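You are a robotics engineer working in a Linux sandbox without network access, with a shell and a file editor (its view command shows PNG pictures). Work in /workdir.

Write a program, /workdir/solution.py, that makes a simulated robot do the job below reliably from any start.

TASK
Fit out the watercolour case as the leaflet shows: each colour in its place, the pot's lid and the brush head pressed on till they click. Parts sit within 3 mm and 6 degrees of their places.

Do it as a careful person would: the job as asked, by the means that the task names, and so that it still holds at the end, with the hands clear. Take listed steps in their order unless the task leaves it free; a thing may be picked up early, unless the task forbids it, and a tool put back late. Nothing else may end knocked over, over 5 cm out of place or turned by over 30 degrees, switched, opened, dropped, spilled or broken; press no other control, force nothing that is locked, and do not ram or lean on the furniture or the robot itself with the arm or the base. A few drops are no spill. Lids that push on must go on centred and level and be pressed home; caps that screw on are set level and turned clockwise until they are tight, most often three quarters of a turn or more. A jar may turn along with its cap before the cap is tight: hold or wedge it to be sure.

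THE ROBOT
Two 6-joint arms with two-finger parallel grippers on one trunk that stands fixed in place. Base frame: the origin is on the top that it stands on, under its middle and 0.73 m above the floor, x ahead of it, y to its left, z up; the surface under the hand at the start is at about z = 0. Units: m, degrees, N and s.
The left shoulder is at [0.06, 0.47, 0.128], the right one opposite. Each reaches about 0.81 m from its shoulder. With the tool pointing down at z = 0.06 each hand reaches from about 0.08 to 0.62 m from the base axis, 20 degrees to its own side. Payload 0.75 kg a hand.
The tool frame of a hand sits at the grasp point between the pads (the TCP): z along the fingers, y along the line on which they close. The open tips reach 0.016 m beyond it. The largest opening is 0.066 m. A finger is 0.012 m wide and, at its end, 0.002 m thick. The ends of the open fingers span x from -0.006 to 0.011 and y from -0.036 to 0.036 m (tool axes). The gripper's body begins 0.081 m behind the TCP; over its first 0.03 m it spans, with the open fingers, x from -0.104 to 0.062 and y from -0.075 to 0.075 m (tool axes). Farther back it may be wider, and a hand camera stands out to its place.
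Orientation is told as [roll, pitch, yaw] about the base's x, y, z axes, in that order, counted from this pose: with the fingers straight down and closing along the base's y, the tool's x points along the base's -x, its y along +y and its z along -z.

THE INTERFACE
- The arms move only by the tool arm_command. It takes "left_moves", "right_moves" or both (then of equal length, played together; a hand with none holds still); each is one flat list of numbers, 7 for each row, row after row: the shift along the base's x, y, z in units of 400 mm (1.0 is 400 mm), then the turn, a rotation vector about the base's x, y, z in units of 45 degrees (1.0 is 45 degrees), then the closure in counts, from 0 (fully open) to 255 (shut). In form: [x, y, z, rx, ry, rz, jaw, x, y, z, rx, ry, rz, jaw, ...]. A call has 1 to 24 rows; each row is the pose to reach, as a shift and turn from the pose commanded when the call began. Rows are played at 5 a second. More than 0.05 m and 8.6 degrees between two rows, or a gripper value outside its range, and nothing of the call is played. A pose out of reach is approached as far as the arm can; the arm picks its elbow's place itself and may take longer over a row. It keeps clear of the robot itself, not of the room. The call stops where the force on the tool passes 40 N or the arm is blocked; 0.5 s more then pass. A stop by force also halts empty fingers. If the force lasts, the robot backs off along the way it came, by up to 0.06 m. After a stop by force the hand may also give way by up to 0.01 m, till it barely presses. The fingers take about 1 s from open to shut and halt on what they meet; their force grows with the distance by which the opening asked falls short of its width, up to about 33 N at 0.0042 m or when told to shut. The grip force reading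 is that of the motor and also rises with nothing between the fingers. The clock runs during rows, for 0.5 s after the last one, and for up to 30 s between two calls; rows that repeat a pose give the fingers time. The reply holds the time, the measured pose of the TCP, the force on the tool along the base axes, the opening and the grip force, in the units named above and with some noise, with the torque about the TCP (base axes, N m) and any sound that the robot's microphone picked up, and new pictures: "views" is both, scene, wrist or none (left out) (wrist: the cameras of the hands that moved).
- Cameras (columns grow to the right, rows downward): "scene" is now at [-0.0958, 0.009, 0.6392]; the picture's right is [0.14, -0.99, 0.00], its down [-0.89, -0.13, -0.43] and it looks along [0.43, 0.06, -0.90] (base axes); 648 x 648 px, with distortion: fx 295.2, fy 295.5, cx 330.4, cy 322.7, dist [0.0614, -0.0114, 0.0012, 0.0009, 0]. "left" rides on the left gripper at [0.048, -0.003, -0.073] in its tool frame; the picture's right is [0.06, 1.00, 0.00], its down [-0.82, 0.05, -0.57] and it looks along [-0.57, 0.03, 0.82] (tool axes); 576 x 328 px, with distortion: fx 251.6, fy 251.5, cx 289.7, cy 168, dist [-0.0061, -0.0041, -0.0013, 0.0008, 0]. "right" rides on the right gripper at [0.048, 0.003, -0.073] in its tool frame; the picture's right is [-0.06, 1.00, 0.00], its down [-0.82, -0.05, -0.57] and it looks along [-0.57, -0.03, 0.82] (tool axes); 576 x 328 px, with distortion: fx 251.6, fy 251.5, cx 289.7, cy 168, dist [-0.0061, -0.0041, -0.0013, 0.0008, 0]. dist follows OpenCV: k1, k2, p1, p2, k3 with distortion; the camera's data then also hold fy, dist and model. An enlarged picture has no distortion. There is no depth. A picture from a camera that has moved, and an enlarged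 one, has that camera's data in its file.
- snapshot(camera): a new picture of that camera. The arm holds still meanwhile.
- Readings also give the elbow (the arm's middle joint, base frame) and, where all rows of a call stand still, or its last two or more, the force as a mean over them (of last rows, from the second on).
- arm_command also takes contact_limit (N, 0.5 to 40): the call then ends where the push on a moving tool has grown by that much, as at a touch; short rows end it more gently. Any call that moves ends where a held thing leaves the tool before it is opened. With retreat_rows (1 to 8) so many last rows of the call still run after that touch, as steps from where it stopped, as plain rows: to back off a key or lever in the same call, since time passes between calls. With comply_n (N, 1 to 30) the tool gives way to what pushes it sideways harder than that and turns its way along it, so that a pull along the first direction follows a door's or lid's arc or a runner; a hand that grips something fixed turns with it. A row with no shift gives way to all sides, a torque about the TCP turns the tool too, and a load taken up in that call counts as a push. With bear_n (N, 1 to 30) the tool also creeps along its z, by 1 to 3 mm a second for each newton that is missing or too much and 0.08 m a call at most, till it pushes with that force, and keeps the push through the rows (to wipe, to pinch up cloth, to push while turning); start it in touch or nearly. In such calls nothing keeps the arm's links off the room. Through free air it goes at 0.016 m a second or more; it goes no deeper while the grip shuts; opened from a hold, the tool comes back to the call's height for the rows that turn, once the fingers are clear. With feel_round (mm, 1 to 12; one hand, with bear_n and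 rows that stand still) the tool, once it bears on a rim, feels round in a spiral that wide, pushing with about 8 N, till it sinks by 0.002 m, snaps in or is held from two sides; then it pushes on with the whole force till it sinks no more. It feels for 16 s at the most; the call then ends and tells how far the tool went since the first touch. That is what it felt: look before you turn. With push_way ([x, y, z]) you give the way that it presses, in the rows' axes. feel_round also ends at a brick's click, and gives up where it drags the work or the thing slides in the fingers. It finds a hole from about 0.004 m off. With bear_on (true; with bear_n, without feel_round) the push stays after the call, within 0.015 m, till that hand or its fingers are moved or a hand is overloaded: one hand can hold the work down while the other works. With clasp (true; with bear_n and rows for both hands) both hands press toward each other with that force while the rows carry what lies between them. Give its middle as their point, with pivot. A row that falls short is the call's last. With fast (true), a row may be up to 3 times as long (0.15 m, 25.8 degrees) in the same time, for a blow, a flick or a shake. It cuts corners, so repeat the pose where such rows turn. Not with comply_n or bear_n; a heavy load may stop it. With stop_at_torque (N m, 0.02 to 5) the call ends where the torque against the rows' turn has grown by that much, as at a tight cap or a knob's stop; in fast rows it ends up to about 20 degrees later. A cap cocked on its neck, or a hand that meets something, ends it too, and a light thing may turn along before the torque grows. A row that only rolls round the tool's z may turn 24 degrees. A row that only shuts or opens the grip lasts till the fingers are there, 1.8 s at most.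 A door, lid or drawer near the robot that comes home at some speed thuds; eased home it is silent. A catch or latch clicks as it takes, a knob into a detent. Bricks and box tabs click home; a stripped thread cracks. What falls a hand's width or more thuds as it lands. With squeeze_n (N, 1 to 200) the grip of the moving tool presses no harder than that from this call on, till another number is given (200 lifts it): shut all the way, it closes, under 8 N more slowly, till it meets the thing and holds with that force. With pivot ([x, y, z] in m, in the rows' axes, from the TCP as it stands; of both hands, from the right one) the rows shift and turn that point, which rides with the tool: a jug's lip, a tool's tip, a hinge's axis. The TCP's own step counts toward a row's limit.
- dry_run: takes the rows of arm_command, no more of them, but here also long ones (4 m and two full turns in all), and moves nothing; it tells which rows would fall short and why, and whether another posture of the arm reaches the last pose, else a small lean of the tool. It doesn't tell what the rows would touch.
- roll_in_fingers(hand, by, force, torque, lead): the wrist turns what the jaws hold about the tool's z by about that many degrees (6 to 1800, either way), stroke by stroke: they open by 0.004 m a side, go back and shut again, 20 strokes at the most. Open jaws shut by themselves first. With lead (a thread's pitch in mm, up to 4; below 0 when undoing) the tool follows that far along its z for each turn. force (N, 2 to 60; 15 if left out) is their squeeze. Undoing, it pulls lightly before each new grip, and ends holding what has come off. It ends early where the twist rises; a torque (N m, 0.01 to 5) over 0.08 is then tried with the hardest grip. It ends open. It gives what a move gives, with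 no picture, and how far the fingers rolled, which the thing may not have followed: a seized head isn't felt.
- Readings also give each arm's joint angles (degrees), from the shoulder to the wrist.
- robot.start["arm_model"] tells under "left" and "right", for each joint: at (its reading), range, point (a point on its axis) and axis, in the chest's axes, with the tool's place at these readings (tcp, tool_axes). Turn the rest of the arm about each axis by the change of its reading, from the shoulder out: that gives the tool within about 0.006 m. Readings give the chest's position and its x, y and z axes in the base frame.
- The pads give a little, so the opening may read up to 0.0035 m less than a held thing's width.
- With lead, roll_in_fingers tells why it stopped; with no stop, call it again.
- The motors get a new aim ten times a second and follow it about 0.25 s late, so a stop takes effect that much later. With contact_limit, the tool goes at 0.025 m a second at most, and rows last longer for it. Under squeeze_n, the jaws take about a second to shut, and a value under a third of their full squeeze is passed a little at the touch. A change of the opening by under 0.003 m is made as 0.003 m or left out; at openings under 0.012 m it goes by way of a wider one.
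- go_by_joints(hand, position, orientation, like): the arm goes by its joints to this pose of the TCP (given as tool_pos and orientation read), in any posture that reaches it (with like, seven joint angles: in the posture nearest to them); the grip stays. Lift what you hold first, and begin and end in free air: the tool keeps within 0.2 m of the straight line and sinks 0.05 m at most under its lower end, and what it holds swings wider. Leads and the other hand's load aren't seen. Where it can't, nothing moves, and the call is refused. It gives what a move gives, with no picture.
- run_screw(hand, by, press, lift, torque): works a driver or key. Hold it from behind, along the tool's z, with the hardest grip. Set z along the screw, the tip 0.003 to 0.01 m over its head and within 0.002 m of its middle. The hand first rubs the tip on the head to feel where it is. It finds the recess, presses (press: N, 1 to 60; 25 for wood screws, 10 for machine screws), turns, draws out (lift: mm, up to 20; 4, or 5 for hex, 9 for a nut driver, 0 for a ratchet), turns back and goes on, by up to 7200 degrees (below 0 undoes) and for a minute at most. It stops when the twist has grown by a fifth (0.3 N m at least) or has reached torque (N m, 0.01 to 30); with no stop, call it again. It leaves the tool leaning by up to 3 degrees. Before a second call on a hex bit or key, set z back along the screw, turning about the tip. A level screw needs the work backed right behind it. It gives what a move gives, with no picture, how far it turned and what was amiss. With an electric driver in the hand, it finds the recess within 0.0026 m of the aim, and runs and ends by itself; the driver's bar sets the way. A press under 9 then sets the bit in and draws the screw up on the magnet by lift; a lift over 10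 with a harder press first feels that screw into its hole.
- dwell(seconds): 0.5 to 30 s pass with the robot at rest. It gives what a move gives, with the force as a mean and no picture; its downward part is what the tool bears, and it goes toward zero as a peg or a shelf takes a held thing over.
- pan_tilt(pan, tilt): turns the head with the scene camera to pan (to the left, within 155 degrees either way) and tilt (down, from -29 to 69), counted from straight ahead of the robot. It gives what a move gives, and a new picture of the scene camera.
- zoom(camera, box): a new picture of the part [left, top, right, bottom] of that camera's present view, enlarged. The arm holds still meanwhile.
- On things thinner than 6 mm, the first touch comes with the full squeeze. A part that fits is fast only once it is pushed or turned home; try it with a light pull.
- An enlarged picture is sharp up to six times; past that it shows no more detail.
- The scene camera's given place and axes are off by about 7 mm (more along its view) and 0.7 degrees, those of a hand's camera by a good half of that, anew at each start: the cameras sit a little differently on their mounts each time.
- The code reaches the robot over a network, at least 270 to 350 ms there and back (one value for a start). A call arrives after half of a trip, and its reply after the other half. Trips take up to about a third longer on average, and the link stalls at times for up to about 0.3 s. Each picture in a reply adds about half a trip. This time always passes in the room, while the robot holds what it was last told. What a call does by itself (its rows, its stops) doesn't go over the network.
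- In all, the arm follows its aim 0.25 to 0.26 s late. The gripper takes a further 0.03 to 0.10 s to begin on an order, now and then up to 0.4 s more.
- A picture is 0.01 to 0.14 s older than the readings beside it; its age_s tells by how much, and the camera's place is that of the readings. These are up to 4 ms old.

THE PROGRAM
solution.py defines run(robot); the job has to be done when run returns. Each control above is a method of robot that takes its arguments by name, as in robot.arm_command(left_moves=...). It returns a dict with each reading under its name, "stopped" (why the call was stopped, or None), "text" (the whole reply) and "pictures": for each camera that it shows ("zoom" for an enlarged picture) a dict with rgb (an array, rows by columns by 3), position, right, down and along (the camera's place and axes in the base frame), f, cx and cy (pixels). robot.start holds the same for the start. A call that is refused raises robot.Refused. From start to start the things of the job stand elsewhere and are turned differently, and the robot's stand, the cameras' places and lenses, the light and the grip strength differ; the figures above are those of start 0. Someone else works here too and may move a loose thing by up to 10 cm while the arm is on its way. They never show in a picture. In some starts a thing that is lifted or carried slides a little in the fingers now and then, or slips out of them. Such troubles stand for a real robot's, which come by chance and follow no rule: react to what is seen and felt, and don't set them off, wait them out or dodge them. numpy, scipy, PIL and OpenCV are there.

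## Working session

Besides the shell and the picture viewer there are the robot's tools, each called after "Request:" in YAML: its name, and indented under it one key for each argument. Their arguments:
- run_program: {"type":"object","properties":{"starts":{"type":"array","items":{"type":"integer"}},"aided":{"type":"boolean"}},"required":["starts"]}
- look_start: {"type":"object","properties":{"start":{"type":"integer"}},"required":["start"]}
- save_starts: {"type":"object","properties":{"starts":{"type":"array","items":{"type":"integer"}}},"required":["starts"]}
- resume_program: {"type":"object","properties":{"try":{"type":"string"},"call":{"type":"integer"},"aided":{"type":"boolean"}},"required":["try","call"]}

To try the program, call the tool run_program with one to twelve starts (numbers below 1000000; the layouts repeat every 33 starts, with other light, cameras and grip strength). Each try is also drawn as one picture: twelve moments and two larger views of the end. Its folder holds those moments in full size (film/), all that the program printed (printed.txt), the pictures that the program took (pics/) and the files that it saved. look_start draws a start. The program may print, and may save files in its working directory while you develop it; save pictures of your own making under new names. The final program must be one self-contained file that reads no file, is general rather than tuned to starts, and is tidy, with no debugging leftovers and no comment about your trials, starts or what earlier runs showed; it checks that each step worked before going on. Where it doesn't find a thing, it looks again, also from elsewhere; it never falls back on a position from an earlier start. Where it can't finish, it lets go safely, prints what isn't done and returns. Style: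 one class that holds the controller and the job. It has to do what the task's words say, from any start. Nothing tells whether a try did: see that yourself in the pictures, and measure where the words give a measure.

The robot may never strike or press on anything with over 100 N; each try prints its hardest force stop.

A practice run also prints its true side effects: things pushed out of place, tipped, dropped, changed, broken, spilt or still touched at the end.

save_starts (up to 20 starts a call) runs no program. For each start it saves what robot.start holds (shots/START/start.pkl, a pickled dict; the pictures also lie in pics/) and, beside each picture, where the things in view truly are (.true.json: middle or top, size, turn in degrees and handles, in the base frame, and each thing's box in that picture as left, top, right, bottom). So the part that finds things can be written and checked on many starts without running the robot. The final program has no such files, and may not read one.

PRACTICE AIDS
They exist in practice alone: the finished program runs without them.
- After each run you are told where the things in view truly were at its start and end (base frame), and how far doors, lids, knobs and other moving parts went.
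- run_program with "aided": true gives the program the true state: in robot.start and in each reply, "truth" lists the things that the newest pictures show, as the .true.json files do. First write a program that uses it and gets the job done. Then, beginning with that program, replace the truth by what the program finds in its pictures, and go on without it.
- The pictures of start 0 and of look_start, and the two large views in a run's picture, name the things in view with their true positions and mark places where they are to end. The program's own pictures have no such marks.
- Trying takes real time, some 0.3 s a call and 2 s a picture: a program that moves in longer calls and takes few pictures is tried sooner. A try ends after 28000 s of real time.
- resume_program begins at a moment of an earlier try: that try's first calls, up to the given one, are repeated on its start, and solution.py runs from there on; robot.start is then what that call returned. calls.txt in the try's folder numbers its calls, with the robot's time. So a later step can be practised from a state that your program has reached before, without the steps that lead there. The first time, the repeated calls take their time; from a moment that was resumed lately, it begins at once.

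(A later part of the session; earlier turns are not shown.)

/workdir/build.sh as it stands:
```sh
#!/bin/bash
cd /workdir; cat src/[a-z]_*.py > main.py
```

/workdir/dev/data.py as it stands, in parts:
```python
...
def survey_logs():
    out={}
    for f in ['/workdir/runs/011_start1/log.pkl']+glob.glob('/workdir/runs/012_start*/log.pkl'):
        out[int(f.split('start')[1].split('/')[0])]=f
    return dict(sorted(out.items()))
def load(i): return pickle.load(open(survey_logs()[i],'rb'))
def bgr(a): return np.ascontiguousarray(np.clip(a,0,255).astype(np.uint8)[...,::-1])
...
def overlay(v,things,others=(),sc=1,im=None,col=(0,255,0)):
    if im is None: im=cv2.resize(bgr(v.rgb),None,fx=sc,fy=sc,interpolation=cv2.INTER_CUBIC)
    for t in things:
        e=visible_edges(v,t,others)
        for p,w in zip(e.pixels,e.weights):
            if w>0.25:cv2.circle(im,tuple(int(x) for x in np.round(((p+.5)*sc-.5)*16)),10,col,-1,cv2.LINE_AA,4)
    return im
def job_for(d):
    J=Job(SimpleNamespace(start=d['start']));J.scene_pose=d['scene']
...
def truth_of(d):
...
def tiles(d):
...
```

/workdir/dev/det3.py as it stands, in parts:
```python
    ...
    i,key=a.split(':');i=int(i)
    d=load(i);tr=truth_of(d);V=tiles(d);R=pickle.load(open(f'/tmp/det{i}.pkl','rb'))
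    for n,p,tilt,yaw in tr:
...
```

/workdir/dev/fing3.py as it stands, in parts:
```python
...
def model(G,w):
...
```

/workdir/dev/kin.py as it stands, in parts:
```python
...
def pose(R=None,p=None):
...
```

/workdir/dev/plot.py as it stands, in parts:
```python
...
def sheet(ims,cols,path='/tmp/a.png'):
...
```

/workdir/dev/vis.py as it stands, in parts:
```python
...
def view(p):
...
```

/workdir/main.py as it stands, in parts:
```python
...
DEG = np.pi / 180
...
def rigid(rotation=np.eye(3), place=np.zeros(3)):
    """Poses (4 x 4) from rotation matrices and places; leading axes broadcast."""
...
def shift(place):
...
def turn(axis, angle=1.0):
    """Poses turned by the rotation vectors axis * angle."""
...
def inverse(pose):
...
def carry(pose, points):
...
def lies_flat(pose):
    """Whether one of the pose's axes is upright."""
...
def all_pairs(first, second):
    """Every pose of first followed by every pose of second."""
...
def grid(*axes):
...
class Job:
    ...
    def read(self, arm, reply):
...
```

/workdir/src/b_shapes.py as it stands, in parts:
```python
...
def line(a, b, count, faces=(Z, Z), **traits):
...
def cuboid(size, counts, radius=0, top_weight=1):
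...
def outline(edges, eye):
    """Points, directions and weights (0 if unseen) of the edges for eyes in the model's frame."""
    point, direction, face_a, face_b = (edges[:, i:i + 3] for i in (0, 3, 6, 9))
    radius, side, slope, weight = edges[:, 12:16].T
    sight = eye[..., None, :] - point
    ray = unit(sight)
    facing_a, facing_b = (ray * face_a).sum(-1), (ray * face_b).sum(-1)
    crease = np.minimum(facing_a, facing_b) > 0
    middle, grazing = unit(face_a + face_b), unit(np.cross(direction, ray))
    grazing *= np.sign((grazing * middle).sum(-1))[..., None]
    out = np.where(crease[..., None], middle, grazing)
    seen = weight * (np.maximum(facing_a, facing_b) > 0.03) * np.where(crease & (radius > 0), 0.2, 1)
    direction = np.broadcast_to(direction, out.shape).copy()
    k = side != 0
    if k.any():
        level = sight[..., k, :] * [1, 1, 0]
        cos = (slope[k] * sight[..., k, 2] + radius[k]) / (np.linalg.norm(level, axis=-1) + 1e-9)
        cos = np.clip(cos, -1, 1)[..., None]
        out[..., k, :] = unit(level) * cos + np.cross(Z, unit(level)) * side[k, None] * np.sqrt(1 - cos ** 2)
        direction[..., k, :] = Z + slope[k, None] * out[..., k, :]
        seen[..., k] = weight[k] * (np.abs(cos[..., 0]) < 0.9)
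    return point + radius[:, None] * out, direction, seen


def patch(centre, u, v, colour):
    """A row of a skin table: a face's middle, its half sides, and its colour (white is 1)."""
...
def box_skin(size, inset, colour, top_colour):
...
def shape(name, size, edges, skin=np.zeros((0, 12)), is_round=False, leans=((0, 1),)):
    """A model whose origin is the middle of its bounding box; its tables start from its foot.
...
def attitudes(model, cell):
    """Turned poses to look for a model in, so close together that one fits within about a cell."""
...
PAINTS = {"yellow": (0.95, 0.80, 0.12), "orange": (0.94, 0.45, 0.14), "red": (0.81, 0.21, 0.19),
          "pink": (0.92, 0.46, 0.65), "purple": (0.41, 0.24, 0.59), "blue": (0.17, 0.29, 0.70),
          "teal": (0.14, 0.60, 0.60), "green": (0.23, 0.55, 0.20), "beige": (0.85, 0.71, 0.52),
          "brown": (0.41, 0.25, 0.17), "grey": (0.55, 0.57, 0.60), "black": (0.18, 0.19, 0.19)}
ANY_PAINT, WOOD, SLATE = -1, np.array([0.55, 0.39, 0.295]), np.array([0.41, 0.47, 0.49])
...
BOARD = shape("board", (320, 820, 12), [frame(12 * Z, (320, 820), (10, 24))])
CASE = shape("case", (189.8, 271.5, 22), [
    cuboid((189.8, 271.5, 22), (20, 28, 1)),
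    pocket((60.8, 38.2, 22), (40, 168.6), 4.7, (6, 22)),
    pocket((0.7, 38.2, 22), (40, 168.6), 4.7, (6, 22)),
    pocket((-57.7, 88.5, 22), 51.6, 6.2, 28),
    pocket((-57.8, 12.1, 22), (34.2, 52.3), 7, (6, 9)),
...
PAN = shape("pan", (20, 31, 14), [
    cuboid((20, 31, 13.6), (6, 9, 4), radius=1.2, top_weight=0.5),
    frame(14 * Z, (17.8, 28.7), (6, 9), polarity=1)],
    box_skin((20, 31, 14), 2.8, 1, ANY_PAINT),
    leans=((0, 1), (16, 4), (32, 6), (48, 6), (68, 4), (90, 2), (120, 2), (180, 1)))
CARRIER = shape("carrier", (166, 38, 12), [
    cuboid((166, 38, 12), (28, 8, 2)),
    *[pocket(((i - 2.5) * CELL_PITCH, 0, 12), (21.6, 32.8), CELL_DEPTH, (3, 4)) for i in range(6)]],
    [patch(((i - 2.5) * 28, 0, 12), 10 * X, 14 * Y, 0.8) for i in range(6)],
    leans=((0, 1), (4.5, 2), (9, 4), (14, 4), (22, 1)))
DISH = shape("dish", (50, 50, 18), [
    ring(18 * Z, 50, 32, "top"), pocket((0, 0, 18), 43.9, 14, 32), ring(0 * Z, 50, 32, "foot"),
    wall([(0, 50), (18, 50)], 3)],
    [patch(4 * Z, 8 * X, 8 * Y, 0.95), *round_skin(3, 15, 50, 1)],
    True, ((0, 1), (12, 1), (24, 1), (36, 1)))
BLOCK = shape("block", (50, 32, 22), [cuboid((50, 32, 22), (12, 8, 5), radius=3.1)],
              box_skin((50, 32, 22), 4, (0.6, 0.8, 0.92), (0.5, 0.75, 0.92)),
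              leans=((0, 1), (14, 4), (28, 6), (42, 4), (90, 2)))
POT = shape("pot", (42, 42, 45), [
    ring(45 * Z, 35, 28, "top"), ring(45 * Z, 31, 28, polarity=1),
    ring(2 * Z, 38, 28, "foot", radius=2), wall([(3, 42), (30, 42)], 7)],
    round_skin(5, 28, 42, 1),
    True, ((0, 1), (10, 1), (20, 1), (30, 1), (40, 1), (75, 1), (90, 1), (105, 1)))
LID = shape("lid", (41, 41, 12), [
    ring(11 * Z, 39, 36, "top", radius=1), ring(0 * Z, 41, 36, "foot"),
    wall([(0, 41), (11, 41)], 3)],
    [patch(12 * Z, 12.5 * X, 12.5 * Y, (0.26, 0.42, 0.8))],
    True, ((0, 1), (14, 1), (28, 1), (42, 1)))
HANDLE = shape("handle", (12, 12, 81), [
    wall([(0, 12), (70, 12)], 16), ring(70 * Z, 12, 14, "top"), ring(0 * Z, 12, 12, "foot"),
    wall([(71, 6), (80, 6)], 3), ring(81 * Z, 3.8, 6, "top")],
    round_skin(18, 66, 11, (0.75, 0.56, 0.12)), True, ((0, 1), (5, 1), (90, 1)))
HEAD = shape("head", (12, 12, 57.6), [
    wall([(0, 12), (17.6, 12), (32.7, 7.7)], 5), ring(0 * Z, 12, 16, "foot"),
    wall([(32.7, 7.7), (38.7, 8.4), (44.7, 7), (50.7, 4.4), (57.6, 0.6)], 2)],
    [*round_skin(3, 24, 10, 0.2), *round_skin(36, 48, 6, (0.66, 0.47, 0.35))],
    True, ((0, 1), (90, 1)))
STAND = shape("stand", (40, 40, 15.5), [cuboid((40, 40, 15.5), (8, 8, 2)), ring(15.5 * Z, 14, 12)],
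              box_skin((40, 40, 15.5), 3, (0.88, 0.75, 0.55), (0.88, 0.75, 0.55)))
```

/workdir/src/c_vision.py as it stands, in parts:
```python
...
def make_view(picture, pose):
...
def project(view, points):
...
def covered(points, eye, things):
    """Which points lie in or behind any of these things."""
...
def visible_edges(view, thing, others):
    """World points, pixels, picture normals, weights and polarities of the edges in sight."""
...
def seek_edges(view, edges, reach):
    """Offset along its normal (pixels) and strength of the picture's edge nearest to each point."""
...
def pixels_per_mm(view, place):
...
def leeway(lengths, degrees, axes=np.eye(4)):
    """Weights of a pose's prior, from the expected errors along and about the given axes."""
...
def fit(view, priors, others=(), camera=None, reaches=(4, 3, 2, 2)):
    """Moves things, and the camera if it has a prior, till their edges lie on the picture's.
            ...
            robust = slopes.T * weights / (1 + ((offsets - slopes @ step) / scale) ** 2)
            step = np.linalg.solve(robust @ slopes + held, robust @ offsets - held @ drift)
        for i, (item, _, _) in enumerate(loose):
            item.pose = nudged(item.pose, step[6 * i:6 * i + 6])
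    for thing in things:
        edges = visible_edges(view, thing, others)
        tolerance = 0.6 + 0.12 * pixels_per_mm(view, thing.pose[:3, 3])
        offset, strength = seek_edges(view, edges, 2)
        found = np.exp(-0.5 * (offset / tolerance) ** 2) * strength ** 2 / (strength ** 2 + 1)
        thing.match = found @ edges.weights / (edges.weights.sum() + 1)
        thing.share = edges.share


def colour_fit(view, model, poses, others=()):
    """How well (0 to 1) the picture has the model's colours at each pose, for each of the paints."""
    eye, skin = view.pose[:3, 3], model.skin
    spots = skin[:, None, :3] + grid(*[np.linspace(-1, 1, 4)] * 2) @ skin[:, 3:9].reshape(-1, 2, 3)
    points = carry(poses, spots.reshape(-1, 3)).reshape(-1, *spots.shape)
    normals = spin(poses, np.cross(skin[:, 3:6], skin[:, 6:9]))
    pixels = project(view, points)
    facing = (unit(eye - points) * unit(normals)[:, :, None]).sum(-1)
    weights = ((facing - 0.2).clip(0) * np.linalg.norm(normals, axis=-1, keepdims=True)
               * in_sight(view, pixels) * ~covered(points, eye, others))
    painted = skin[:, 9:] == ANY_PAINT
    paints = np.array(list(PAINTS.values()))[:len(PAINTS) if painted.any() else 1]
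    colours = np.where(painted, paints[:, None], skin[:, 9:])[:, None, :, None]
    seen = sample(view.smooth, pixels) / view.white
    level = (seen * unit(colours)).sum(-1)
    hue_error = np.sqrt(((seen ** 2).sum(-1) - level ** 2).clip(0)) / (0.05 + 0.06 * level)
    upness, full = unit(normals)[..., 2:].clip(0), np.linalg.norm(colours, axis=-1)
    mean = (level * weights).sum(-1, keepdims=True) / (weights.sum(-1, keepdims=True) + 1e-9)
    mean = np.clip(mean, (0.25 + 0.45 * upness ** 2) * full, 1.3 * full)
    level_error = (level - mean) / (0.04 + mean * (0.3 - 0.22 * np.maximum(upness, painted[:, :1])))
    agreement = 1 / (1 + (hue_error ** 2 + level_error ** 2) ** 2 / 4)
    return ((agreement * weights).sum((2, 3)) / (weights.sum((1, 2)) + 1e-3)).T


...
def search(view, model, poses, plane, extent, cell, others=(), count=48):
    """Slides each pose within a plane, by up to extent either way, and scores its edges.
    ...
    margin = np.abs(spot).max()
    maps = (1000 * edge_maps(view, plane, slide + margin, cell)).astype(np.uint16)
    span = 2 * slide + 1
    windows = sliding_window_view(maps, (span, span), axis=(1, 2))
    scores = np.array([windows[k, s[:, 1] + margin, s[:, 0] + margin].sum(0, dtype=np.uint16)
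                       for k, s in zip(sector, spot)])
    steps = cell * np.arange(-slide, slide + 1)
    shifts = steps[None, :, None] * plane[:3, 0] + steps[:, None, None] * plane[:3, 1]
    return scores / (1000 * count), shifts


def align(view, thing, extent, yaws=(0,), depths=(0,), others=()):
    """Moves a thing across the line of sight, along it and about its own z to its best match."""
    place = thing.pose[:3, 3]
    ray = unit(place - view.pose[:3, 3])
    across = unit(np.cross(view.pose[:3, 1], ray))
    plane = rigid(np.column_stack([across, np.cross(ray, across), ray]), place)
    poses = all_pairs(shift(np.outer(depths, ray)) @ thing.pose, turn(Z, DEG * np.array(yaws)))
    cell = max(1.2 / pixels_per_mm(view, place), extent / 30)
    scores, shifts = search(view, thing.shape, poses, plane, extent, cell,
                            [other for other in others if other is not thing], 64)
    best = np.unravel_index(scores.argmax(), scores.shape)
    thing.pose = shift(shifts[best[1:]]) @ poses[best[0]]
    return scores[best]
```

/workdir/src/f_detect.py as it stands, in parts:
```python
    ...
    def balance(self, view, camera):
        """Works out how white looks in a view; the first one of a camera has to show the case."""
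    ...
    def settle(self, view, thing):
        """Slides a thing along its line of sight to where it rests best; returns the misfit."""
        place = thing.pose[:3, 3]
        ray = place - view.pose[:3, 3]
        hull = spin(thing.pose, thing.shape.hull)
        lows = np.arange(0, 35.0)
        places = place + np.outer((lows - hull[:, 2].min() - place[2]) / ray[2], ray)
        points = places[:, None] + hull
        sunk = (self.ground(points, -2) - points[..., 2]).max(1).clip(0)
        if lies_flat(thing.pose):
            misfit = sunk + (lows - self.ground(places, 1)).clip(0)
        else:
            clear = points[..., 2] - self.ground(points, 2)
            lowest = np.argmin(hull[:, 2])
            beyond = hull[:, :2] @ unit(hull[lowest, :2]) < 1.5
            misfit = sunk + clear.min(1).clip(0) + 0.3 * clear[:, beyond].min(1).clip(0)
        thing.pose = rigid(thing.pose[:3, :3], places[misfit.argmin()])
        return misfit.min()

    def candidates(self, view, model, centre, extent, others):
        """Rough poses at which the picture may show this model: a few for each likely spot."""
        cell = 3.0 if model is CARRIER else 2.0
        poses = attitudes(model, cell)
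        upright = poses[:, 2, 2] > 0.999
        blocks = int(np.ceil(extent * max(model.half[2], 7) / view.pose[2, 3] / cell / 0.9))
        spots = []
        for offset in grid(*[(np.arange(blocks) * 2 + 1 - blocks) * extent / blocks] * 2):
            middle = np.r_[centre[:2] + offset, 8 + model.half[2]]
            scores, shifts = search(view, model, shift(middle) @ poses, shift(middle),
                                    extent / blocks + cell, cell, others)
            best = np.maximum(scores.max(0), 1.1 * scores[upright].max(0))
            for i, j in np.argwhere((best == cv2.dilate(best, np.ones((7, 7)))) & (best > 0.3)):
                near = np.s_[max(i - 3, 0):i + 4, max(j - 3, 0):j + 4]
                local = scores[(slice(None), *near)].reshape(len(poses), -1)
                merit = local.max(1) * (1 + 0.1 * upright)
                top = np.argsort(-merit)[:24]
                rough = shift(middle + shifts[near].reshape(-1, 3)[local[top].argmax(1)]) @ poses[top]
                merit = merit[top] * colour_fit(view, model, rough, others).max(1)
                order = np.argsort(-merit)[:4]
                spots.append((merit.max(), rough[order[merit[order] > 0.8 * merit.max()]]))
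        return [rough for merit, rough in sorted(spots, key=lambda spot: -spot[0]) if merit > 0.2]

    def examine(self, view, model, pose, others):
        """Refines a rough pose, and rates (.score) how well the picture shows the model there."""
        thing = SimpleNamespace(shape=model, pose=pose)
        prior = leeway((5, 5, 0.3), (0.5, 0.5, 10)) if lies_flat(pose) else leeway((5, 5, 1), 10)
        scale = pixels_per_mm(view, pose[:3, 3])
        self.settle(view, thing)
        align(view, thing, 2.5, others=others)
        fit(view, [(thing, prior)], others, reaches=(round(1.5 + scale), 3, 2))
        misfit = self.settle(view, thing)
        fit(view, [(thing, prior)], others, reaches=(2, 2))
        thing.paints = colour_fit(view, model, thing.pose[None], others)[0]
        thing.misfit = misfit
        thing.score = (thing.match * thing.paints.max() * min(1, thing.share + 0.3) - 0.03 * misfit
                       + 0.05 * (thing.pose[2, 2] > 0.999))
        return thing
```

View /tmp/a.png

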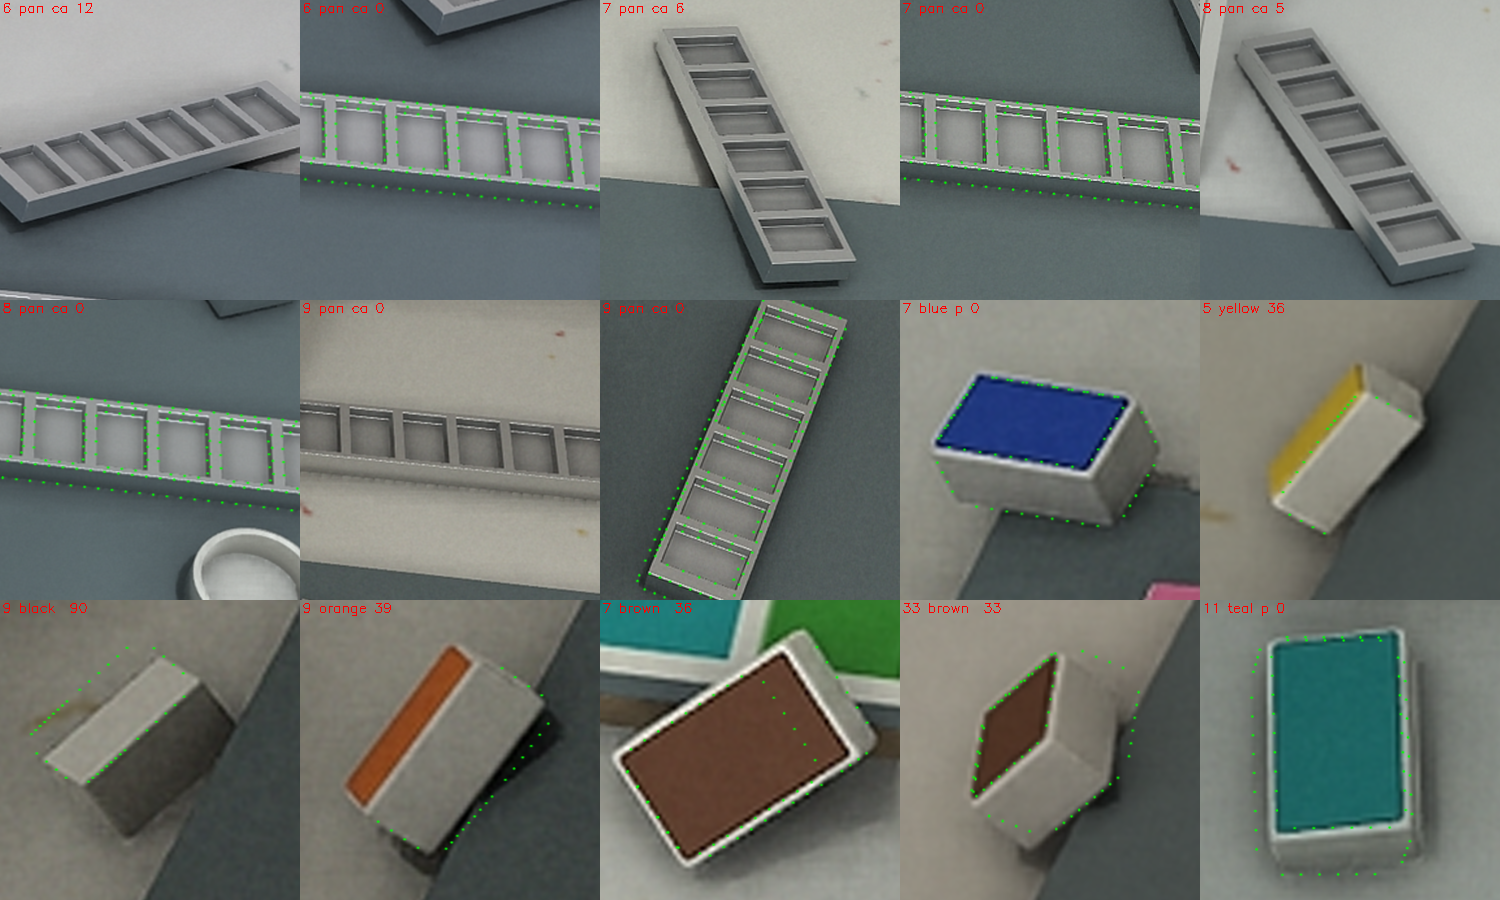

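```bash
cd /workdir && python3 - <<'E'
s=open('src/b_shapes.py').read()
s=s.replace("[patch(((i - 2.5) * 28, 0, 12), 10 * X, 14 * Y, 0.8) for i in range(6)]","[patch(((i - 3) * 26.6, 0, 12), 0.6 * X, 13 * Y, 0.64) for i in range(7)]")
s=s.replace("box_skin((20, 31, 14), 2.8, 1, ANY_PAINT)","box_skin((20, 31, 14), 2.4, 1.08, ANY_PAINT)")
s=s.replace("box_skin((40, 40, 15.5), 3, (0.88, 0.75, 0.55), (0.88, 0.75, 0.55))","[patch(15.5 * Z + 14 * out, 3 * out, 17 * np.cross(Z, out), (0.88, 0.75, 0.55))\n               for out in (X, Y, -X, -Y)]")
open('src/b_shapes.py','w').write(s)
s=open('src/c_vision.py').read()
s=s.replace("found = np.exp(-0.5 * (offset / tolerance) ** 2) * strength ** 2 / (strength ** 2 + 1)","found = np.exp(-0.5 * (offset / tolerance) ** 2) * np.sqrt(strength ** 2 / (strength ** 2 + 9))")
s=s.replace('''def align(view, thing, extent, yaws=(0,), depths=(0,), others=()):
    """Moves a thing across the line of sight, along it and about its own z to its best match."""''','''def align(view, thing, extent, turns=((0, 0, 0),), depths=(0,), others=()):
    """Moves a thing across and along the line of sight, and by turns (degrees), to its best match."""''')
s=s.replace('''    poses = all_pairs(shift(np.outer(depths, ray)) @ thing.pose, turn(Z, DEG * np.array(yaws)))
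''','''    poses = all_pairs(shift(place + np.outer(depths, ray)), turn(turns, DEG) @ rigid(thing.pose[:3, :3]))
''')
open('src/c_vision.py','w').write(s)
s=open('src/f_detect.py').read()
s=s[:s.index('    def candidates')]
s=s.replace("thing.pose = rigid(thing.pose[:3, :3], places[misfit.argmin()])","thing.pose = rigid(thing.pose[:3, :3], places[np.argmin(misfit - 0.001 * lows)])")
s+='''    def candidates(self, view, model, centre, extent, others):
        """Spots at which the picture may show this model, each with a merit and some rough poses."""
        cell = 3.0 if model is CARRIER else 2.0
        poses = attitudes(model, cell)
        upright = poses[:, 2, 2] > 0.999
        blocks = int(np.ceil(extent * max(model.half[2], 7) / view.pose[2, 3] / cell / 0.9))
        spots = []
        for offset in grid(*[(np.arange(blocks) * 2 + 1 - blocks) * extent / blocks] * 2):
            middle = np.r_[centre[:2] + offset, 8 + model.half[2]]
            scores, shifts = search(view, model, shift(middle) @ poses, shift(middle),
                                    extent / blocks + cell, cell, others)
            scores[upright] *= 1.1
            best = scores.max(0)
            for i, j in np.argwhere((best == cv2.dilate(best, np.ones((7, 7)))) & (best > 0.36)):
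                near = np.s_[max(i - 3, 0):i + 4, max(j - 3, 0):j + 4]
                local = scores[(slice(None), *near)].reshape(len(poses), -1)
                top = np.r_[np.argmax(local.max(1) * upright), np.argsort(-local.max(1))[:32]]
                rough = shift(middle + shifts[near].reshape(-1, 3)[local[top].argmax(1)]) @ poses[top]
                merit = local[top].max(1) * colour_fit(view, model, rough, others).max(1)
                chosen = np.unique(np.r_[0, 1 + np.argsort(-merit[1:])[:5]])
                spots.append(SimpleNamespace(view=view, merit=merit.max(), place=rough[merit.argmax(), :3, 3],
                                             poses=rough[chosen[merit[chosen] > 0.7 * merit.max()]]))
        return [spot for spot in spots if spot.merit > 0.25]

    def examine(self, view, model, pose, others):
        """Refines a rough pose, and rates (.score) how well the picture shows the model there."""
        thing = SimpleNamespace(shape=model, pose=pose)
        if lies_flat(pose):
            prior, turns = leeway((5, 5, 0.3), (0.5, 0.5, 10)), grid([0], [0], (-6, -3, 0, 3, 6))
        else:
            step = min(5, 100 / model.half.max())
            prior, turns = leeway((5, 5, 1), 10), step * grid(*[range(-2, 3)] * 3)
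        scale = pixels_per_mm(view, pose[:3, 3])
        self.settle(view, thing)
        align(view, thing, 3, turns, others=others)
        fit(view, [(thing, prior)], others, reaches=(round(1.5 + scale), 3, 2))
        misfit = self.settle(view, thing)
        fit(view, [(thing, prior)], others, reaches=(2, 2))
        thing.paints = colour_fit(view, model, thing.pose[None], others)[0]
        thing.misfit = misfit
        thing.score = (thing.match * thing.paints.max() * min(1, thing.share + 0.3) - 0.03 * misfit
                       + 0.06 * (pose[2, 2] > 0.999) - 0.04 * (pose[2, 2] < -0.1))
        return thing

    def off_limits(self, place):
        """Whether a place belongs to the leaflet or to the neighbour's work."""
        x, y, _ = carry(inverse(self.case.pose), place[None])[0]
        return y < -428 or (x > 195 and abs(y) < 235)

    def detect(self, spots, model, count, others):
        """The best things of this model at these spots, count at the most, that don't overlap."""
        def overlaps(view, place, things):
            solid = [thing for thing in things if thing.shape not in (BOARD, CASE)]
            beyond = place + 1.5 * (place - view.pose[:3, 3]) * 30 / view.pose[2, 3]
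            return covered(beyond[None], view.pose[:3, 3], solid)[0]

        examined, kept = [], []
        spots = [spot for spot in spots if not self.off_limits(spot.place)
                 and not overlaps(spot.view, spot.place, others)]
        for spot in sorted(spots, key=lambda spot: -spot.merit)[:3 * count + 4]:
            thing = max((self.examine(spot.view, model, pose, others) for pose in spot.poses),
                        key=lambda thing: thing.score)
            thing.merit = spot.merit
            thing.view = spot.view
            examined.append(thing)
        for thing in sorted(examined, key=lambda thing: -thing.score):
            if thing.score > 0.3 and not overlaps(thing.view, thing.pose[:3, 3], kept):
                kept.append(thing)
        self.rest = kept[count:]
        return kept[:count]
'''
open('src/f_detect.py','w').write(s)
E
./build.sh; cd dev
cat > det1.py <<'E'
from data import *
import time
out={}
for i in [int(a) for a in sys.argv[1:]]:
    d=load(i);J=job_for(d);R=[];T={}
    J.balance(make_view([p for p in d['pics'] if p['tag']=='case'][-1]['pic'],d['scene']),'scene')
    V=tiles(d);found=[];t0=time.time()
    for v,c in V:J.balance(v,'scene')
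    for m,n in((HEAD,1),(STAND,1),(HANDLE,1),(POT,1),(LID,1),(DISH,1),(BLOCK,1),(CARRIER,2),(PAN,12)):
        S=[s for v,c in V for s in J.candidates(v,m,c,135,[])]
        F=J.detect(S,m,n,J.things+(found if m is not HANDLE else []));found+=F
        for t in F+J.rest:t.kept=any(t is f for f in F);t.tile=[v is t.view for v,c in V].index(True);t.name=m.name;R.append(t)
    for t in R:t.shape=t.view=None
    print(i,time.time()-t0);pickle.dump(R,open(f'/tmp/det{i}.pkl','wb'))
E
cat > det2.py <<'E'
from data import *
M={m.name:m for m in(PAN,CARRIER,DISH,BLOCK,POT,LID,HANDLE,HEAD,STAND)}
ims=[];TT={};FF={}
for i in survey_logs():
    d=load(i);R=pickle.load(open(f'/tmp/det{i}.pkl','rb'));tr=truth_of(d);V=tiles(d)
    kind=lambda n:'carrier' if 'carrier' in n else 'pan' if 'pan' in n else n.split()[-1]
    for n,p,tilt,yaw in tr:
        C=[t for t in R if t.name==kind(n) and np.linalg.norm(t.pose[:3,3]-p)<20]
        if not C:print(i,n,'MISSING',tilt);continue
        t=max(C,key=lambda t:t.score);e=t.pose[:3,3]-p;tl=np.degrees(np.arccos(t.pose[2,2]))
        TT.setdefault(kind(n),[]).append([t.score,t.merit,*e])
        cn=list(PAINTS)[t.paints.argmax()] if t.name=='pan' and np.ptp(t.paints)>.01 else ''
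        if t.score<.5 or np.abs(e).max()>2 or abs(tl-tilt)>4 or cn not in n or not t.kept:print(i,n,t.kept,'s%.2f m%.2f c%.2f mis%.1f'%(t.score,t.match,t.paints.max(),t.misfit),e,tilt,round(tl),cn)
    for t in R:
        if t.name in('pan','carrier','dish','block') and not any(kind(n)==t.name and np.linalg.norm(t.pose[:3,3]-p)<20 for n,p,_,_ in tr):FF.setdefault(t.name,[]).append((round(t.score,2),i,*(t.pose[:2,3]-d['case'][:2,3]).round().tolist()))
    print(i,[(n,[round(float(t.score),2) for t in sorted([t for t in R if t.name==n],key=lambda t:-t.score)[:2]]) for n in('pot','lid','handle','head','stand')])
for k in TT:
    a=np.array(TT[k]);print(k,a.min(0)[:2],np.median(a,0),a.std(0));print([tuple(map(float,x)) for x in sorted(FF.get(k,[]))[::-1][:8]])
E
export OMP_NUM_THREADS=1 OPENBLAS_NUM_THREADS=1; (python3 det1.py 1 2 3 4 5 6 & python3 det1.py 7 8 9 10 11 33; wait)|tail -2; python3 det2.py
```

```text
5 27.62488031387329
6 27.876086473464966
1 yellow paint pan False s0.62 m0.69 c0.89 mis0.0 [-0.18  0.05  0.62] 33 32 yellow
1 red paint pan MISSING 0
1 pink paint pan MISSING 0
1 beige paint pan True s0.62 m0.64 c0.97 mis0.1 [0.18 0.83 0.84] 0 4 beige
1 grey paint pan True s0.86 m0.87 c1.00 mis0.5 [-0.49  0.38  6.24] 0 42 
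1 [('pot', [0.83, 0.59]), ('lid', [0.92]), ('handle', [0.74]), ('head', [0.94, 0.35]), ('stand', [0.59])]
2 yellow paint pan False s0.56 m0.56 c0.88 mis0.0 [-0.02  0.45  0.02] 0 0 yellow
2 orange paint pan True s0.75 m0.82 c0.92 mis0.0 [-6.61 -4.82  7.79] 43 46 
2 red paint pan True s0.67 m0.69 c0.98 mis0.0 [-6.14 -5.3   8.06] 46 46 
2 teal paint pan MISSING 0
2 black paint pan MISSING 0
2 [('pot', [0.87, 0.51]), ('lid', [0.78]), ('handle', [0.63]), ('head', [1.0, 0.38]), ('stand', [0.56, 0.37])]
3 orange paint pan False s0.58 m0.61 c0.85 mis0.0 [0.16 1.05 0.02] 0 0 orange
3 beige paint pan False s0.64 m0.58 c0.99 mis0.0 [-0.53  0.83  0.03] 0 0 beige
3 grey paint pan True s0.79 m0.79 c1.00 mis0.0 [-2.67 -0.83  9.72] 0 54 
3 [('pot', [0.81, 0.51]), ('lid', [0.84, 0.3]), ('handle', [0.71]), ('head', [0.98, 0.4]), ('stand', [0.56, 0.32])]
4 red paint pan MISSING 0
4 green paint pan MISSING 0
4 beige paint pan False s0.53 m0.49 c0.97 mis0.0 [-0.24  0.92 -0.  ] 0 0 beige
4 [('pot', [0.81, 0.55]), ('lid', [0.64]), ('handle', [0.66]), ('head', [0.99, 0.42]), ('stand', [0.52, 0.33])]
5 yellow paint pan True s0.71 m0.76 c0.94 mis0.0 [-7.65 -7.61  6.51] 36 48 
5 orange paint pan MISSING 0
5 red paint pan MISSING 90
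5 purple paint pan MISSING 26
5 blue paint pan MISSING 90
5 grey paint pan True s0.71 m0.81 c0.92 mis0.0 [-0.37  0.27  0.02] 0 180 
5 [('pot', [0.93, 0.42]), ('lid', [0.9]), ('handle', [0.67]), ('head', [0.94, 0.46]), ('stand', [0.64, 0.36])]
6 yellow paint pan MISSING 0
6 orange paint pan MISSING 25
6 blue paint pan MISSING 0
6 grey paint pan True s0.73 m0.74 c1.00 mis0.0 [-2.49 -2.35  9.47] 0 51 
6 [('pot', [0.9, 0.48]), ('lid', [0.9]), ('handle', [0.7]), ('head', [0.95, 0.4]), ('stand', [0.61, 0.35])]
7 pink paint pan False s0.58 m0.52 c0.99 mis0.0 [-0.45  0.5   0.05] 0 0 pink
7 green paint pan MISSING 0
7 blotting block True s0.52 m0.53 c1.00 mis0.4 [0.55 2.99 4.23] 16 30 
7 [('pot', [0.89, 0.53]), ('lid', [0.94]), ('handle', [0.72]), ('head', [0.98, 0.41]), ('stand', [0.56, 0.34])]
8 orange paint pan MISSING 0
8 green paint pan MISSING 0
8 black paint pan MISSING 0
8 [('pot', [0.83, 0.4]), ('lid', [0.84]), ('handle', [0.66]), ('head', [0.96, 0.41]), ('stand', [0.59, 0.36])]
9 yellow paint pan MISSING 0
9 orange paint pan MISSING 39
9 beige paint pan False s0.56 m0.51 c0.99 mis0.0 [-0.15  0.74  0.02] 0 0 beige
9 grey paint pan True s0.90 m0.91 c0.99 mis0.2 [-0.22  0.73  5.86] 0 61 
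9 [('pot', [0.91, 0.5]), ('lid', [0.88]), ('handle', [0.67]), ('head', [0.99, 0.38]), ('stand', [0.57])]
10 orange paint pan MISSING 0
10 blue paint pan MISSING 0
10 teal paint pan False s0.57 m0.54 c0.94 mis0.0 [0.16 0.45 0.03] 0 0 teal
10 beige paint pan False s0.58 m0.52 c0.99 mis0.0 [-0.45  0.22  0.02] 0 0 beige
10 [('pot', [0.93, 0.41]), ('lid', [0.84]), ('handle', [0.7]), ('head', [0.97, 0.38]), ('stand', [0.64, 0.31])]
11 yellow paint pan False s0.61 m0.62 c0.88 mis0.0 [-0.03  0.79  0.01] 0 0 yellow
11 teal paint pan True s0.73 m0.78 c0.95 mis0.2 [-1.2   0.81  1.21] 0 5 teal
11 green paint pan MISSING 0
11 beige paint pan False s0.53 m0.48 c0.99 mis0.0 [-0.35  0.41  0.03] 0 0 beige
11 [('pot', [0.81, 0.49]), ('lid', [0.82]), ('handle', [0.66]), ('head', [0.93, 0.32]), ('stand', [0.57])]
33 pan carrier MISSING 21
33 yellow paint pan MISSING 0
33 teal paint pan MISSING 0
33 green paint pan MISSING 0
33 beige paint pan False s0.61 m0.56 c0.98 mis0.0 [-0.1   0.92  0.01] 0 0 beige
33 brown paint pan True s0.65 m0.76 c0.87 mis0.0 [-0.89 -2.68  3.36] 33 43 beige
33 grey paint pan MISSING 90
33 [('pot', [0.57, 0.55]), ('lid', [0.92]), ('handle', [0.64]), ('head', [0.98, 0.33]), ('stand', [0.56, 0.32])]
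carrier [0.73 0.58] [0.83 0.71 0.24 0.37 0.13] [0.04 0.06 0.27 0.19 0.24]
[(0.37, 33.0, 158.0, -52.0), (0.31, 33.0, -83.0, 381.0)]
pan [0.53 0.55] [ 0.72  0.66 -0.23  0.54  0.03] [0.09 0.07 1.1  1.15 1.86]
[(0.86, 33.0, -169.0, -237.0), (0.85, 5.0, -152.0, -6.0), (0.84, 33.0, -175.0, -234.0), (0.84, 10.0, -152.0, -6.0), (0.84, 5.0, 195.0, -194.0), (0.83, 10.0, 195.0, -194.0), (0.82, 8.0, 194.0, -195.0), (0.82, 4.0, -152.0, -3.0)]
dish [0.78 0.55] [0.84 0.86 0.31 0.44 0.03] [0.04 0.1  0.09 0.28 0.02]
[(0.59, 7.0, 158.0, 68.0), (0.58, 7.0, 156.0, 105.0), (0.57, 7.0, 162.0, 175.0), (0.57, 4.0, 176.0, -343.0), (0.52, 11.0, 161.0, 26.0), (0.52, 11.0, 161.0, -26.0), (0.52, 4.0, 194.0, -299.0), (0.5, 33.0, 154.0, -127.0)]
block [0.52 0.53] [0.85 0.73 0.33 0.7  0.05] [0.1  0.08 0.26 0.72 1.2 ]
[(0.58, 33.0, 92.0, -95.0), (0.52, 4.0, 123.0, -350.0), (0.5, 9.0, 125.0, -246.0), (0.49, 7.0, 95.0, 372.0), (0.45, 4.0, 93.0, 68.0), (0.45, 1.0, 114.0, -355.0), (0.43, 11.0, 66.0, -273.0), (0.43, 5.0, 70.0, -291.0)]
```

```bash
cd /workdir/dev && cat > det4.py <<'E'
from data import *
M={m.name:m for m in(PAN,CARRIER,DISH,BLOCK,POT,LID,HANDLE,HEAD,STAND)}
kind=lambda n:'carrier' if 'carrier' in n else 'pan' if 'pan' in n else n.split()[-1]
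A=[]
for i in survey_logs():
    d=load(i);tr=truth_of(d);V=tiles(d);R=pickle.load(open(f'/tmp/det{i}.pkl','rb'))
    for t in R:
        if t.name=='pan' and not any(kind(n)==t.name and np.linalg.norm(t.pose[:3,3]-p)<20 for n,p,_,_ in tr):
            t.shape=PAN;v=V[t.tile][0];sc=2.5;im=overlay(v,[t],sc=sc);im=cv2.getRectSubPix(im,(180,180),tuple(map(float,(project(v,t.pose[:3,3])+.5)*sc-.5)))
            cv2.putText(im,f'{i} {t.score:.2f} {np.degrees(np.arccos(t.pose[2,2])):.0f}',(2,12),0,.45,(0,0,255));A.append((t.score,im))
A.sort(key=lambda a:-a[0]);print(len(A))
sheet([a[1] for a in A[::int(sys.argv[1])][:24]],8)
E
python3 det4.py 4
```

```text
219
```

View /tmp/a.png

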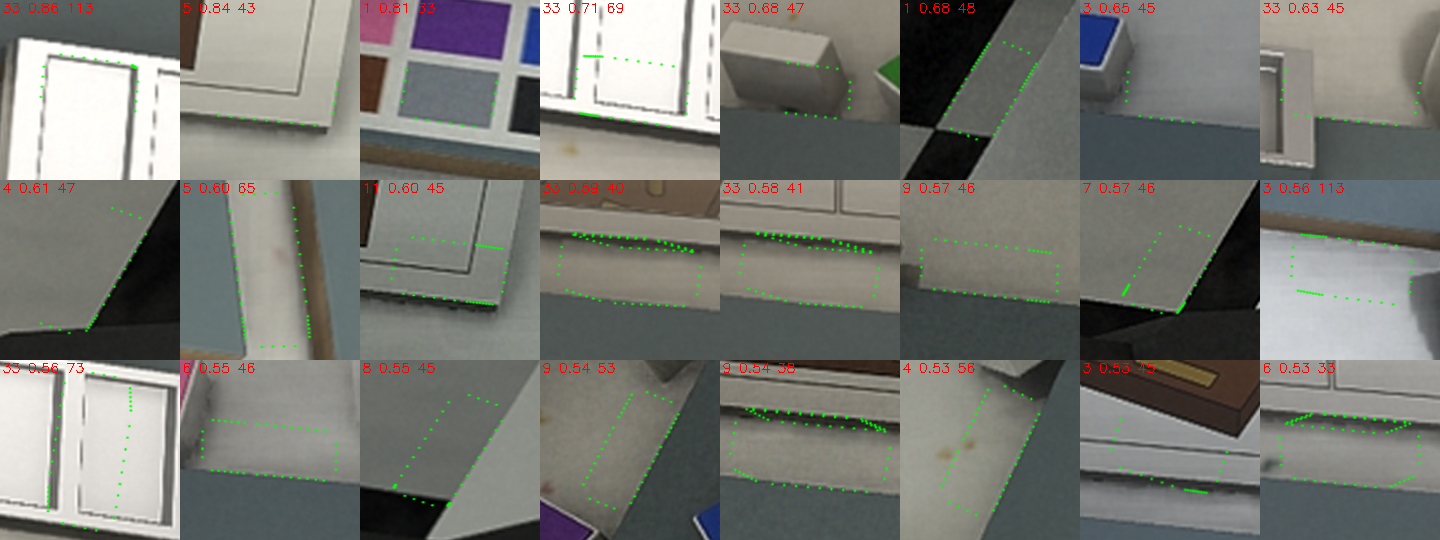

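```bash
cd /workdir && python3 - <<'E'
s=open('src/b_shapes.py').read()
s=s.replace("    [patch(((i - 3) * 26.6, 0, 12), 0.6 * X, 13 * Y, 0.64) for i in range(7)],\n","")
s=s.replace('''    seen = weight * (np.maximum(facing_a, facing_b) > 0.03) * np.where(crease & (radius > 0), 0.2, 1)
''','''    slant = np.where(crease, np.minimum(1, 3 * np.minimum(facing_a, facing_b)), 1)
    seen = (weight * slant * np.linalg.norm(np.cross(direction, ray), axis=-1)
            * (np.maximum(facing_a, facing_b) > 0) * np.where(crease & (radius > 0), 0.25, 1))
''')
s=s.replace("    cuboid((20, 31, 13.6), (6, 9, 4), radius=1.2, top_weight=0.5),","    cuboid((20, 31, 13.6), (6, 9, 4), radius=1.2, top_weight=0.7),")
open('src/b_shapes.py','w').write(s)
s=open('src/c_vision.py').read()
s=s.replace('''        thing.match = found @ edges.weights / (edges.weights.sum() + 1)
''','''        dx, dy = (edges.pixels - project(view, thing.pose[:3, 3])).T
        sector = (np.arctan2(dy, dx) * 4 / np.pi + 4).astype(int)
        totals, hits = (np.bincount(sector, edges.weights * part) + 1e-9 for part in (1, found))
        all_round = np.exp(totals @ np.log(0.04 + 0.96 * hits / totals) / (totals.sum() + 1e-9))
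        thing.match = all_round * totals.sum() / (totals.sum() + 0.06 * thing.shape.edges[:, 15].sum())
''')
s=s.replace('''    eye, skin = view.pose[:3, 3], model.skin
''','''    eye, skin = view.pose[:3, 3], model.skin
    if not len(skin):
        return np.ones((len(poses), 1))
''')
s=s.replace('''    return scores / (1000 * count), shifts''','''    evidence = total[:, -1] / (total[:, -1] + 0.06 * model.edges[:, 15].sum())
    return scores * (evidence / (900 * count)).astype(np.float32)[:, None, None], shifts''')
open('src/c_vision.py','w').write(s)
s=open('src/f_detect.py').read()
s=s.replace("return y < -428 or (x > 195 and abs(y) < 235)","return not -428 < y < 505 or (x > 195 and abs(y) < 235)")
s=s.replace("[:3 * count + 4]","[:4 * count + 4]")
open('src/f_detect.py','w').write(s)
E
./build.sh; cd dev
export OMP_NUM_THREADS=1 OPENBLAS_NUM_THREADS=1; (python3 det1.py 1 2 3 4 5 6 & python3 det1.py 7 8 9 10 11 33; wait)|tail -2; python3 det2.py
```

```text
5 30.59483027458191
6 31.959224700927734
1 yellow paint pan False s0.53 m0.60 c0.89 mis0.0 [-0.2   0.13  0.69] 33 32 yellow
1 grey paint pan True s0.71 m0.72 c1.00 mis0.3 [0.28 0.48 5.64] 0 41 
1 [('pot', [0.72, 0.43]), ('lid', [0.84]), ('handle', [0.68]), ('head', [0.89]), ('stand', [0.53])]
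2 yellow paint pan False s0.51 m0.52 c0.88 mis0.0 [-0.04  0.43  0.02] 0 0 yellow
2 orange paint pan True s0.66 m0.70 c0.93 mis0.0 [-6.4  -4.73  7.74] 43 45 
2 red paint pan True s0.67 m0.68 c0.98 mis0.0 [-1.83 -0.47  3.42] 46 47 
2 black paint pan MISSING 0
2 [('pot', [0.78]), ('lid', [0.67]), ('handle', [0.62]), ('head', [0.95]), ('stand', [0.51])]
3 orange paint pan False s0.54 m0.55 c0.86 mis0.0 [0.14 1.01 0.02] 0 0 orange
3 [('pot', [0.66, 0.52]), ('lid', [0.74]), ('handle', [0.65]), ('head', [0.94, 0.32]), ('stand', [0.51])]
4 orange paint pan False s0.43 m0.51 c0.83 mis0.0 [-9.63 -3.28  9.46] 25 25 orange
4 [('pot', [0.66, 0.44]), ('lid', [0.59]), ('handle', [0.65]), ('head', [0.95, 0.38]), ('stand', [0.48])]
5 purple paint pan True s0.53 m0.57 c0.92 mis0.0 [-1.37 -0.38  2.  ] 26 28 purple
5 grey paint pan True s0.60 m0.69 c0.92 mis0.0 [-0.1   0.42  0.02] 0 180 
5 [('pot', [0.86, 0.34]), ('lid', [0.8]), ('handle', [0.65]), ('head', [0.9, 0.37]), ('stand', [0.56])]
6 orange paint pan MISSING 25
6 [('pot', [0.82, 0.4]), ('lid', [0.82]), ('handle', [0.65]), ('head', [0.9, 0.35]), ('stand', [0.55])]
7 pink paint pan False s0.56 m0.50 c0.99 mis0.0 [-0.49  0.52  0.03] 0 0 pink
7 blotting block True s0.47 m0.50 c1.00 mis0.9 [1.03 2.32 2.53] 16 23 
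7 [('pot', [0.84, 0.35]), ('lid', [0.87]), ('handle', [0.64]), ('head', [0.94, 0.34]), ('stand', [0.51])]
8 green paint pan MISSING 0
8 [('pot', [0.75, 0.37]), ('lid', [0.75]), ('handle', [0.64]), ('head', [0.91, 0.33]), ('stand', [0.51])]
9 yellow paint pan False s0.54 m0.51 c0.93 mis0.0 [-0.34  0.57  0.  ] 0 0 yellow
9 orange paint pan True s0.60 m0.67 c0.90 mis0.0 [-2.56 -2.27  3.63] 39 36 orange
9 beige paint pan False s0.53 m0.47 c0.99 mis0.0 [-0.42  0.68  0.03] 0 0 beige
9 grey paint pan True s0.76 m0.78 c0.99 mis0.3 [-0.22  0.73  5.9 ] 0 61 
9 [('pot', [0.86, 0.51]), ('lid', [0.8]), ('handle', [0.63]), ('head', [0.95, 0.33]), ('stand', [0.51])]
10 teal paint pan False s0.52 m0.50 c0.93 mis0.0 [0.19 0.44 0.02] 0 0 teal
10 [('pot', [0.86, 0.41]), ('lid', [0.79]), ('handle', [0.68]), ('head', [0.93, 0.31]), ('stand', [0.56])]
11 beige paint pan False s0.53 m0.47 c0.99 mis0.0 [-0.39  0.37  0.01] 0 0 beige
11 [('pot', [0.68, 0.38]), ('lid', [0.72]), ('handle', [0.64]), ('head', [0.88, 0.31]), ('stand', [0.51])]
33 pan carrier MISSING 21
33 yellow paint pan False s0.49 m0.58 c0.73 mis0.0 [0.1  0.81 0.02] 0 0 yellow
33 brown paint pan False s0.51 m0.55 c0.92 mis0.0 [-2.34 -1.88  2.53] 33 31 beige
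33 [('pot', [0.64, 0.49]), ('lid', [0.86]), ('handle', [0.63]), ('head', [0.94, 0.34]), ('stand', [0.51])]
carrier [0.68 0.61] [0.78 0.77 0.21 0.37 0.14] [0.04 0.06 0.26 0.2  0.23]
[(0.67, 33.0, -174.0, -329.0), (0.56, 3.0, -141.0, 36.0), (0.54, 11.0, -141.0, 37.0), (0.54, 4.0, -141.0, 36.0), (0.53, 10.0, -141.0, 34.0), (0.53, 5.0, -141.0, 34.0), (0.51, 9.0, -141.0, 37.0), (0.51, 8.0, -141.0, 35.0)]
pan [0.43 0.47] [ 0.66  0.66 -0.25  0.52  0.02] [0.08 0.09 1.01 0.7  1.31]
[(0.67, 11.0, -151.0, -2.0), (0.67, 4.0, -151.0, -3.0), (0.65, 10.0, -151.0, -6.0), (0.65, 7.0, -151.0, -4.0), (0.6, 1.0, 167.0, 31.0), (0.59, 9.0, 165.0, -154.0), (0.58, 9.0, 166.0, -131.0), (0.57, 2.0, 167.0, -47.0)]
dish [0.72 0.76] [0.78 0.87 0.32 0.44 0.02] [0.04 0.06 0.09 0.27 0.01]
[(0.53, 4.0, 169.0, -345.0), (0.48, 4.0, 181.0, -321.0), (0.47, 4.0, 202.0, -276.0), (0.42, 3.0, 163.0, -295.0), (0.41, 33.0, 139.0, -127.0), (0.41, 33.0, 138.0, -177.0), (0.41, 33.0, -182.0, -274.0), (0.4, 9.0, 76.0, -231.0)]
block [0.47 0.51] [0.78 0.71 0.33 0.7  0.05] [0.1  0.09 0.39 0.55 0.83]
[(0.47, 5.0, 75.0, -242.0), (0.46, 11.0, 71.0, -242.0), (0.46, 10.0, 75.0, -319.0), (0.46, 5.0, 75.0, -318.0), (0.45, 11.0, 71.0, -293.0), (0.45, 5.0, 75.0, -286.0), (0.43, 10.0, 74.0, -220.0), (0.43, 10.0, 74.0, -267.0)]
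```

```bash
cd /workdir/dev && cat > det5.py <<'E'
from data import *
def dbg(v,t,others=(),sc=5,size=300):
    e=visible_edges(v,t,others);off,st=seek_edges(v,e,2);tol=0.6+0.12*pixels_per_mm(v,t.pose[:3,3])
    c=project(v,t.pose[:3,3]);A=np.array([[sc,0,size/2-sc*c[0]],[0,sc,size/2-sc*c[1]]])
    im=cv2.warpAffine(bgr(v.rgb),A,(size,size),flags=cv2.INTER_CUBIC)
    for p,w,o,s,n in zip(e.pixels,e.weights,off,st,e.normals):
        f=np.exp(-.5*(o/tol)**2)*np.sqrt(s*s/(s*s+9));q=lambda p:tuple(int(x) for x in np.round((A[:,:2]@p+A[:,2])*16))
        col=(0,int(255*f),int(255*(1-f)))
        cv2.circle(im,q(p),int(8+20*w),col,-1,cv2.LINE_AA,4)
        if s>0:cv2.line(im,q(p),q(p+n*o),(255,0,0),1,cv2.LINE_AA,4)
    return im
if __name__=='__main__':
  ims=[]
  for a in sys.argv[1:]:
    i,key=a.split(':');i=int(i)
    d=load(i);tr=truth_of(d);V=tiles(d);J=job_for(d);J.balance(make_view([p for p in d['pics'] if p['tag']=='case'][-1]['pic'],d['scene']),'scene')
    for n,p,tilt,yaw in tr:
        if key not in n or ('carr' in n and tilt<2):continue
        v,c=min(V,key=lambda a:np.abs(a[1]-p)[:2].max());J.balance(v,'scene');m=CARRIER if 'carr' in n else PAN
        S=J.candidates(v,m,p,12,[]);S.sort(key=lambda s:-s.merit)
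        t=max((J.examine(v,m,P,J.things) for s in S[:2] for P in s.poses),key=lambda t:t.score)
        print(i,n,[round(s.merit,2) for s in S],t.pose[:3,3]-p,'%.2f %.2f %.2f'%(t.score,t.match,t.paints.max()),tilt,np.degrees(np.arccos(t.pose[2,2])).round(),v.white.round())
        ims.append(dbg(v,t,J.things,sc=5 if m is PAN else 1))
  sheet(ims,5)
E
python3 det5.py 9:beige 11:beige 2:yellow 2:black 8:green 6:orange 4:orange 33:carr 5:grey 33:yellow
```

```text
9 beige paint pan [np.float64(0.75), np.float64(0.37)] [-0.42  0.68  0.04] 0.53 0.48 0.99 0 0.0 [147. 146. 138.]
11 beige paint pan [np.float64(0.63), np.float64(0.28)] [-0.38  0.35  0.04] 0.52 0.46 0.99 0 0.0 [131. 137. 131.]
2 yellow paint pan [np.float64(0.69), np.float64(0.34)] [-0.04  0.43  0.02] 0.51 0.51 0.88 0 0.0 [169. 178. 176.]
2 black paint pan [np.float64(0.56)] [-0.26  0.44  0.01] 0.62 0.60 0.94 0 0.0 [142. 149. 147.]
8 green paint pan [np.float64(0.5)] [-0.41  0.3   0.02] 0.57 0.58 0.88 0 0.0 [135. 138. 137.]
6 orange paint pan [np.float64(0.55), np.float64(0.46), np.float64(0.4)] [-1.11 -0.78  1.79] 0.49 0.58 0.86 25 24.0 [169. 171. 172.]
4 orange paint pan [np.float64(0.47)] [-9.63 -3.2   9.41] 0.43 0.51 0.83 25 25.0 [149. 152. 146.]
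33 pan carrier [np.float64(0.9)] [-1.52  1.07  0.27] 0.59 0.60 1.00 21 18.0 [205. 199. 185.]
5 grey paint pan [np.float64(0.76), np.float64(0.43)] [-0.37  0.23  0.03] 0.59 0.53 0.99 0 0.0 [164. 164. 157.]
33 yellow paint pan [np.float64(0.67), np.float64(0.35), np.float64(0.33)] [0.1  0.81 0.02] 0.49 0.58 0.73 0 0.0 [176. 171. 158.]
```

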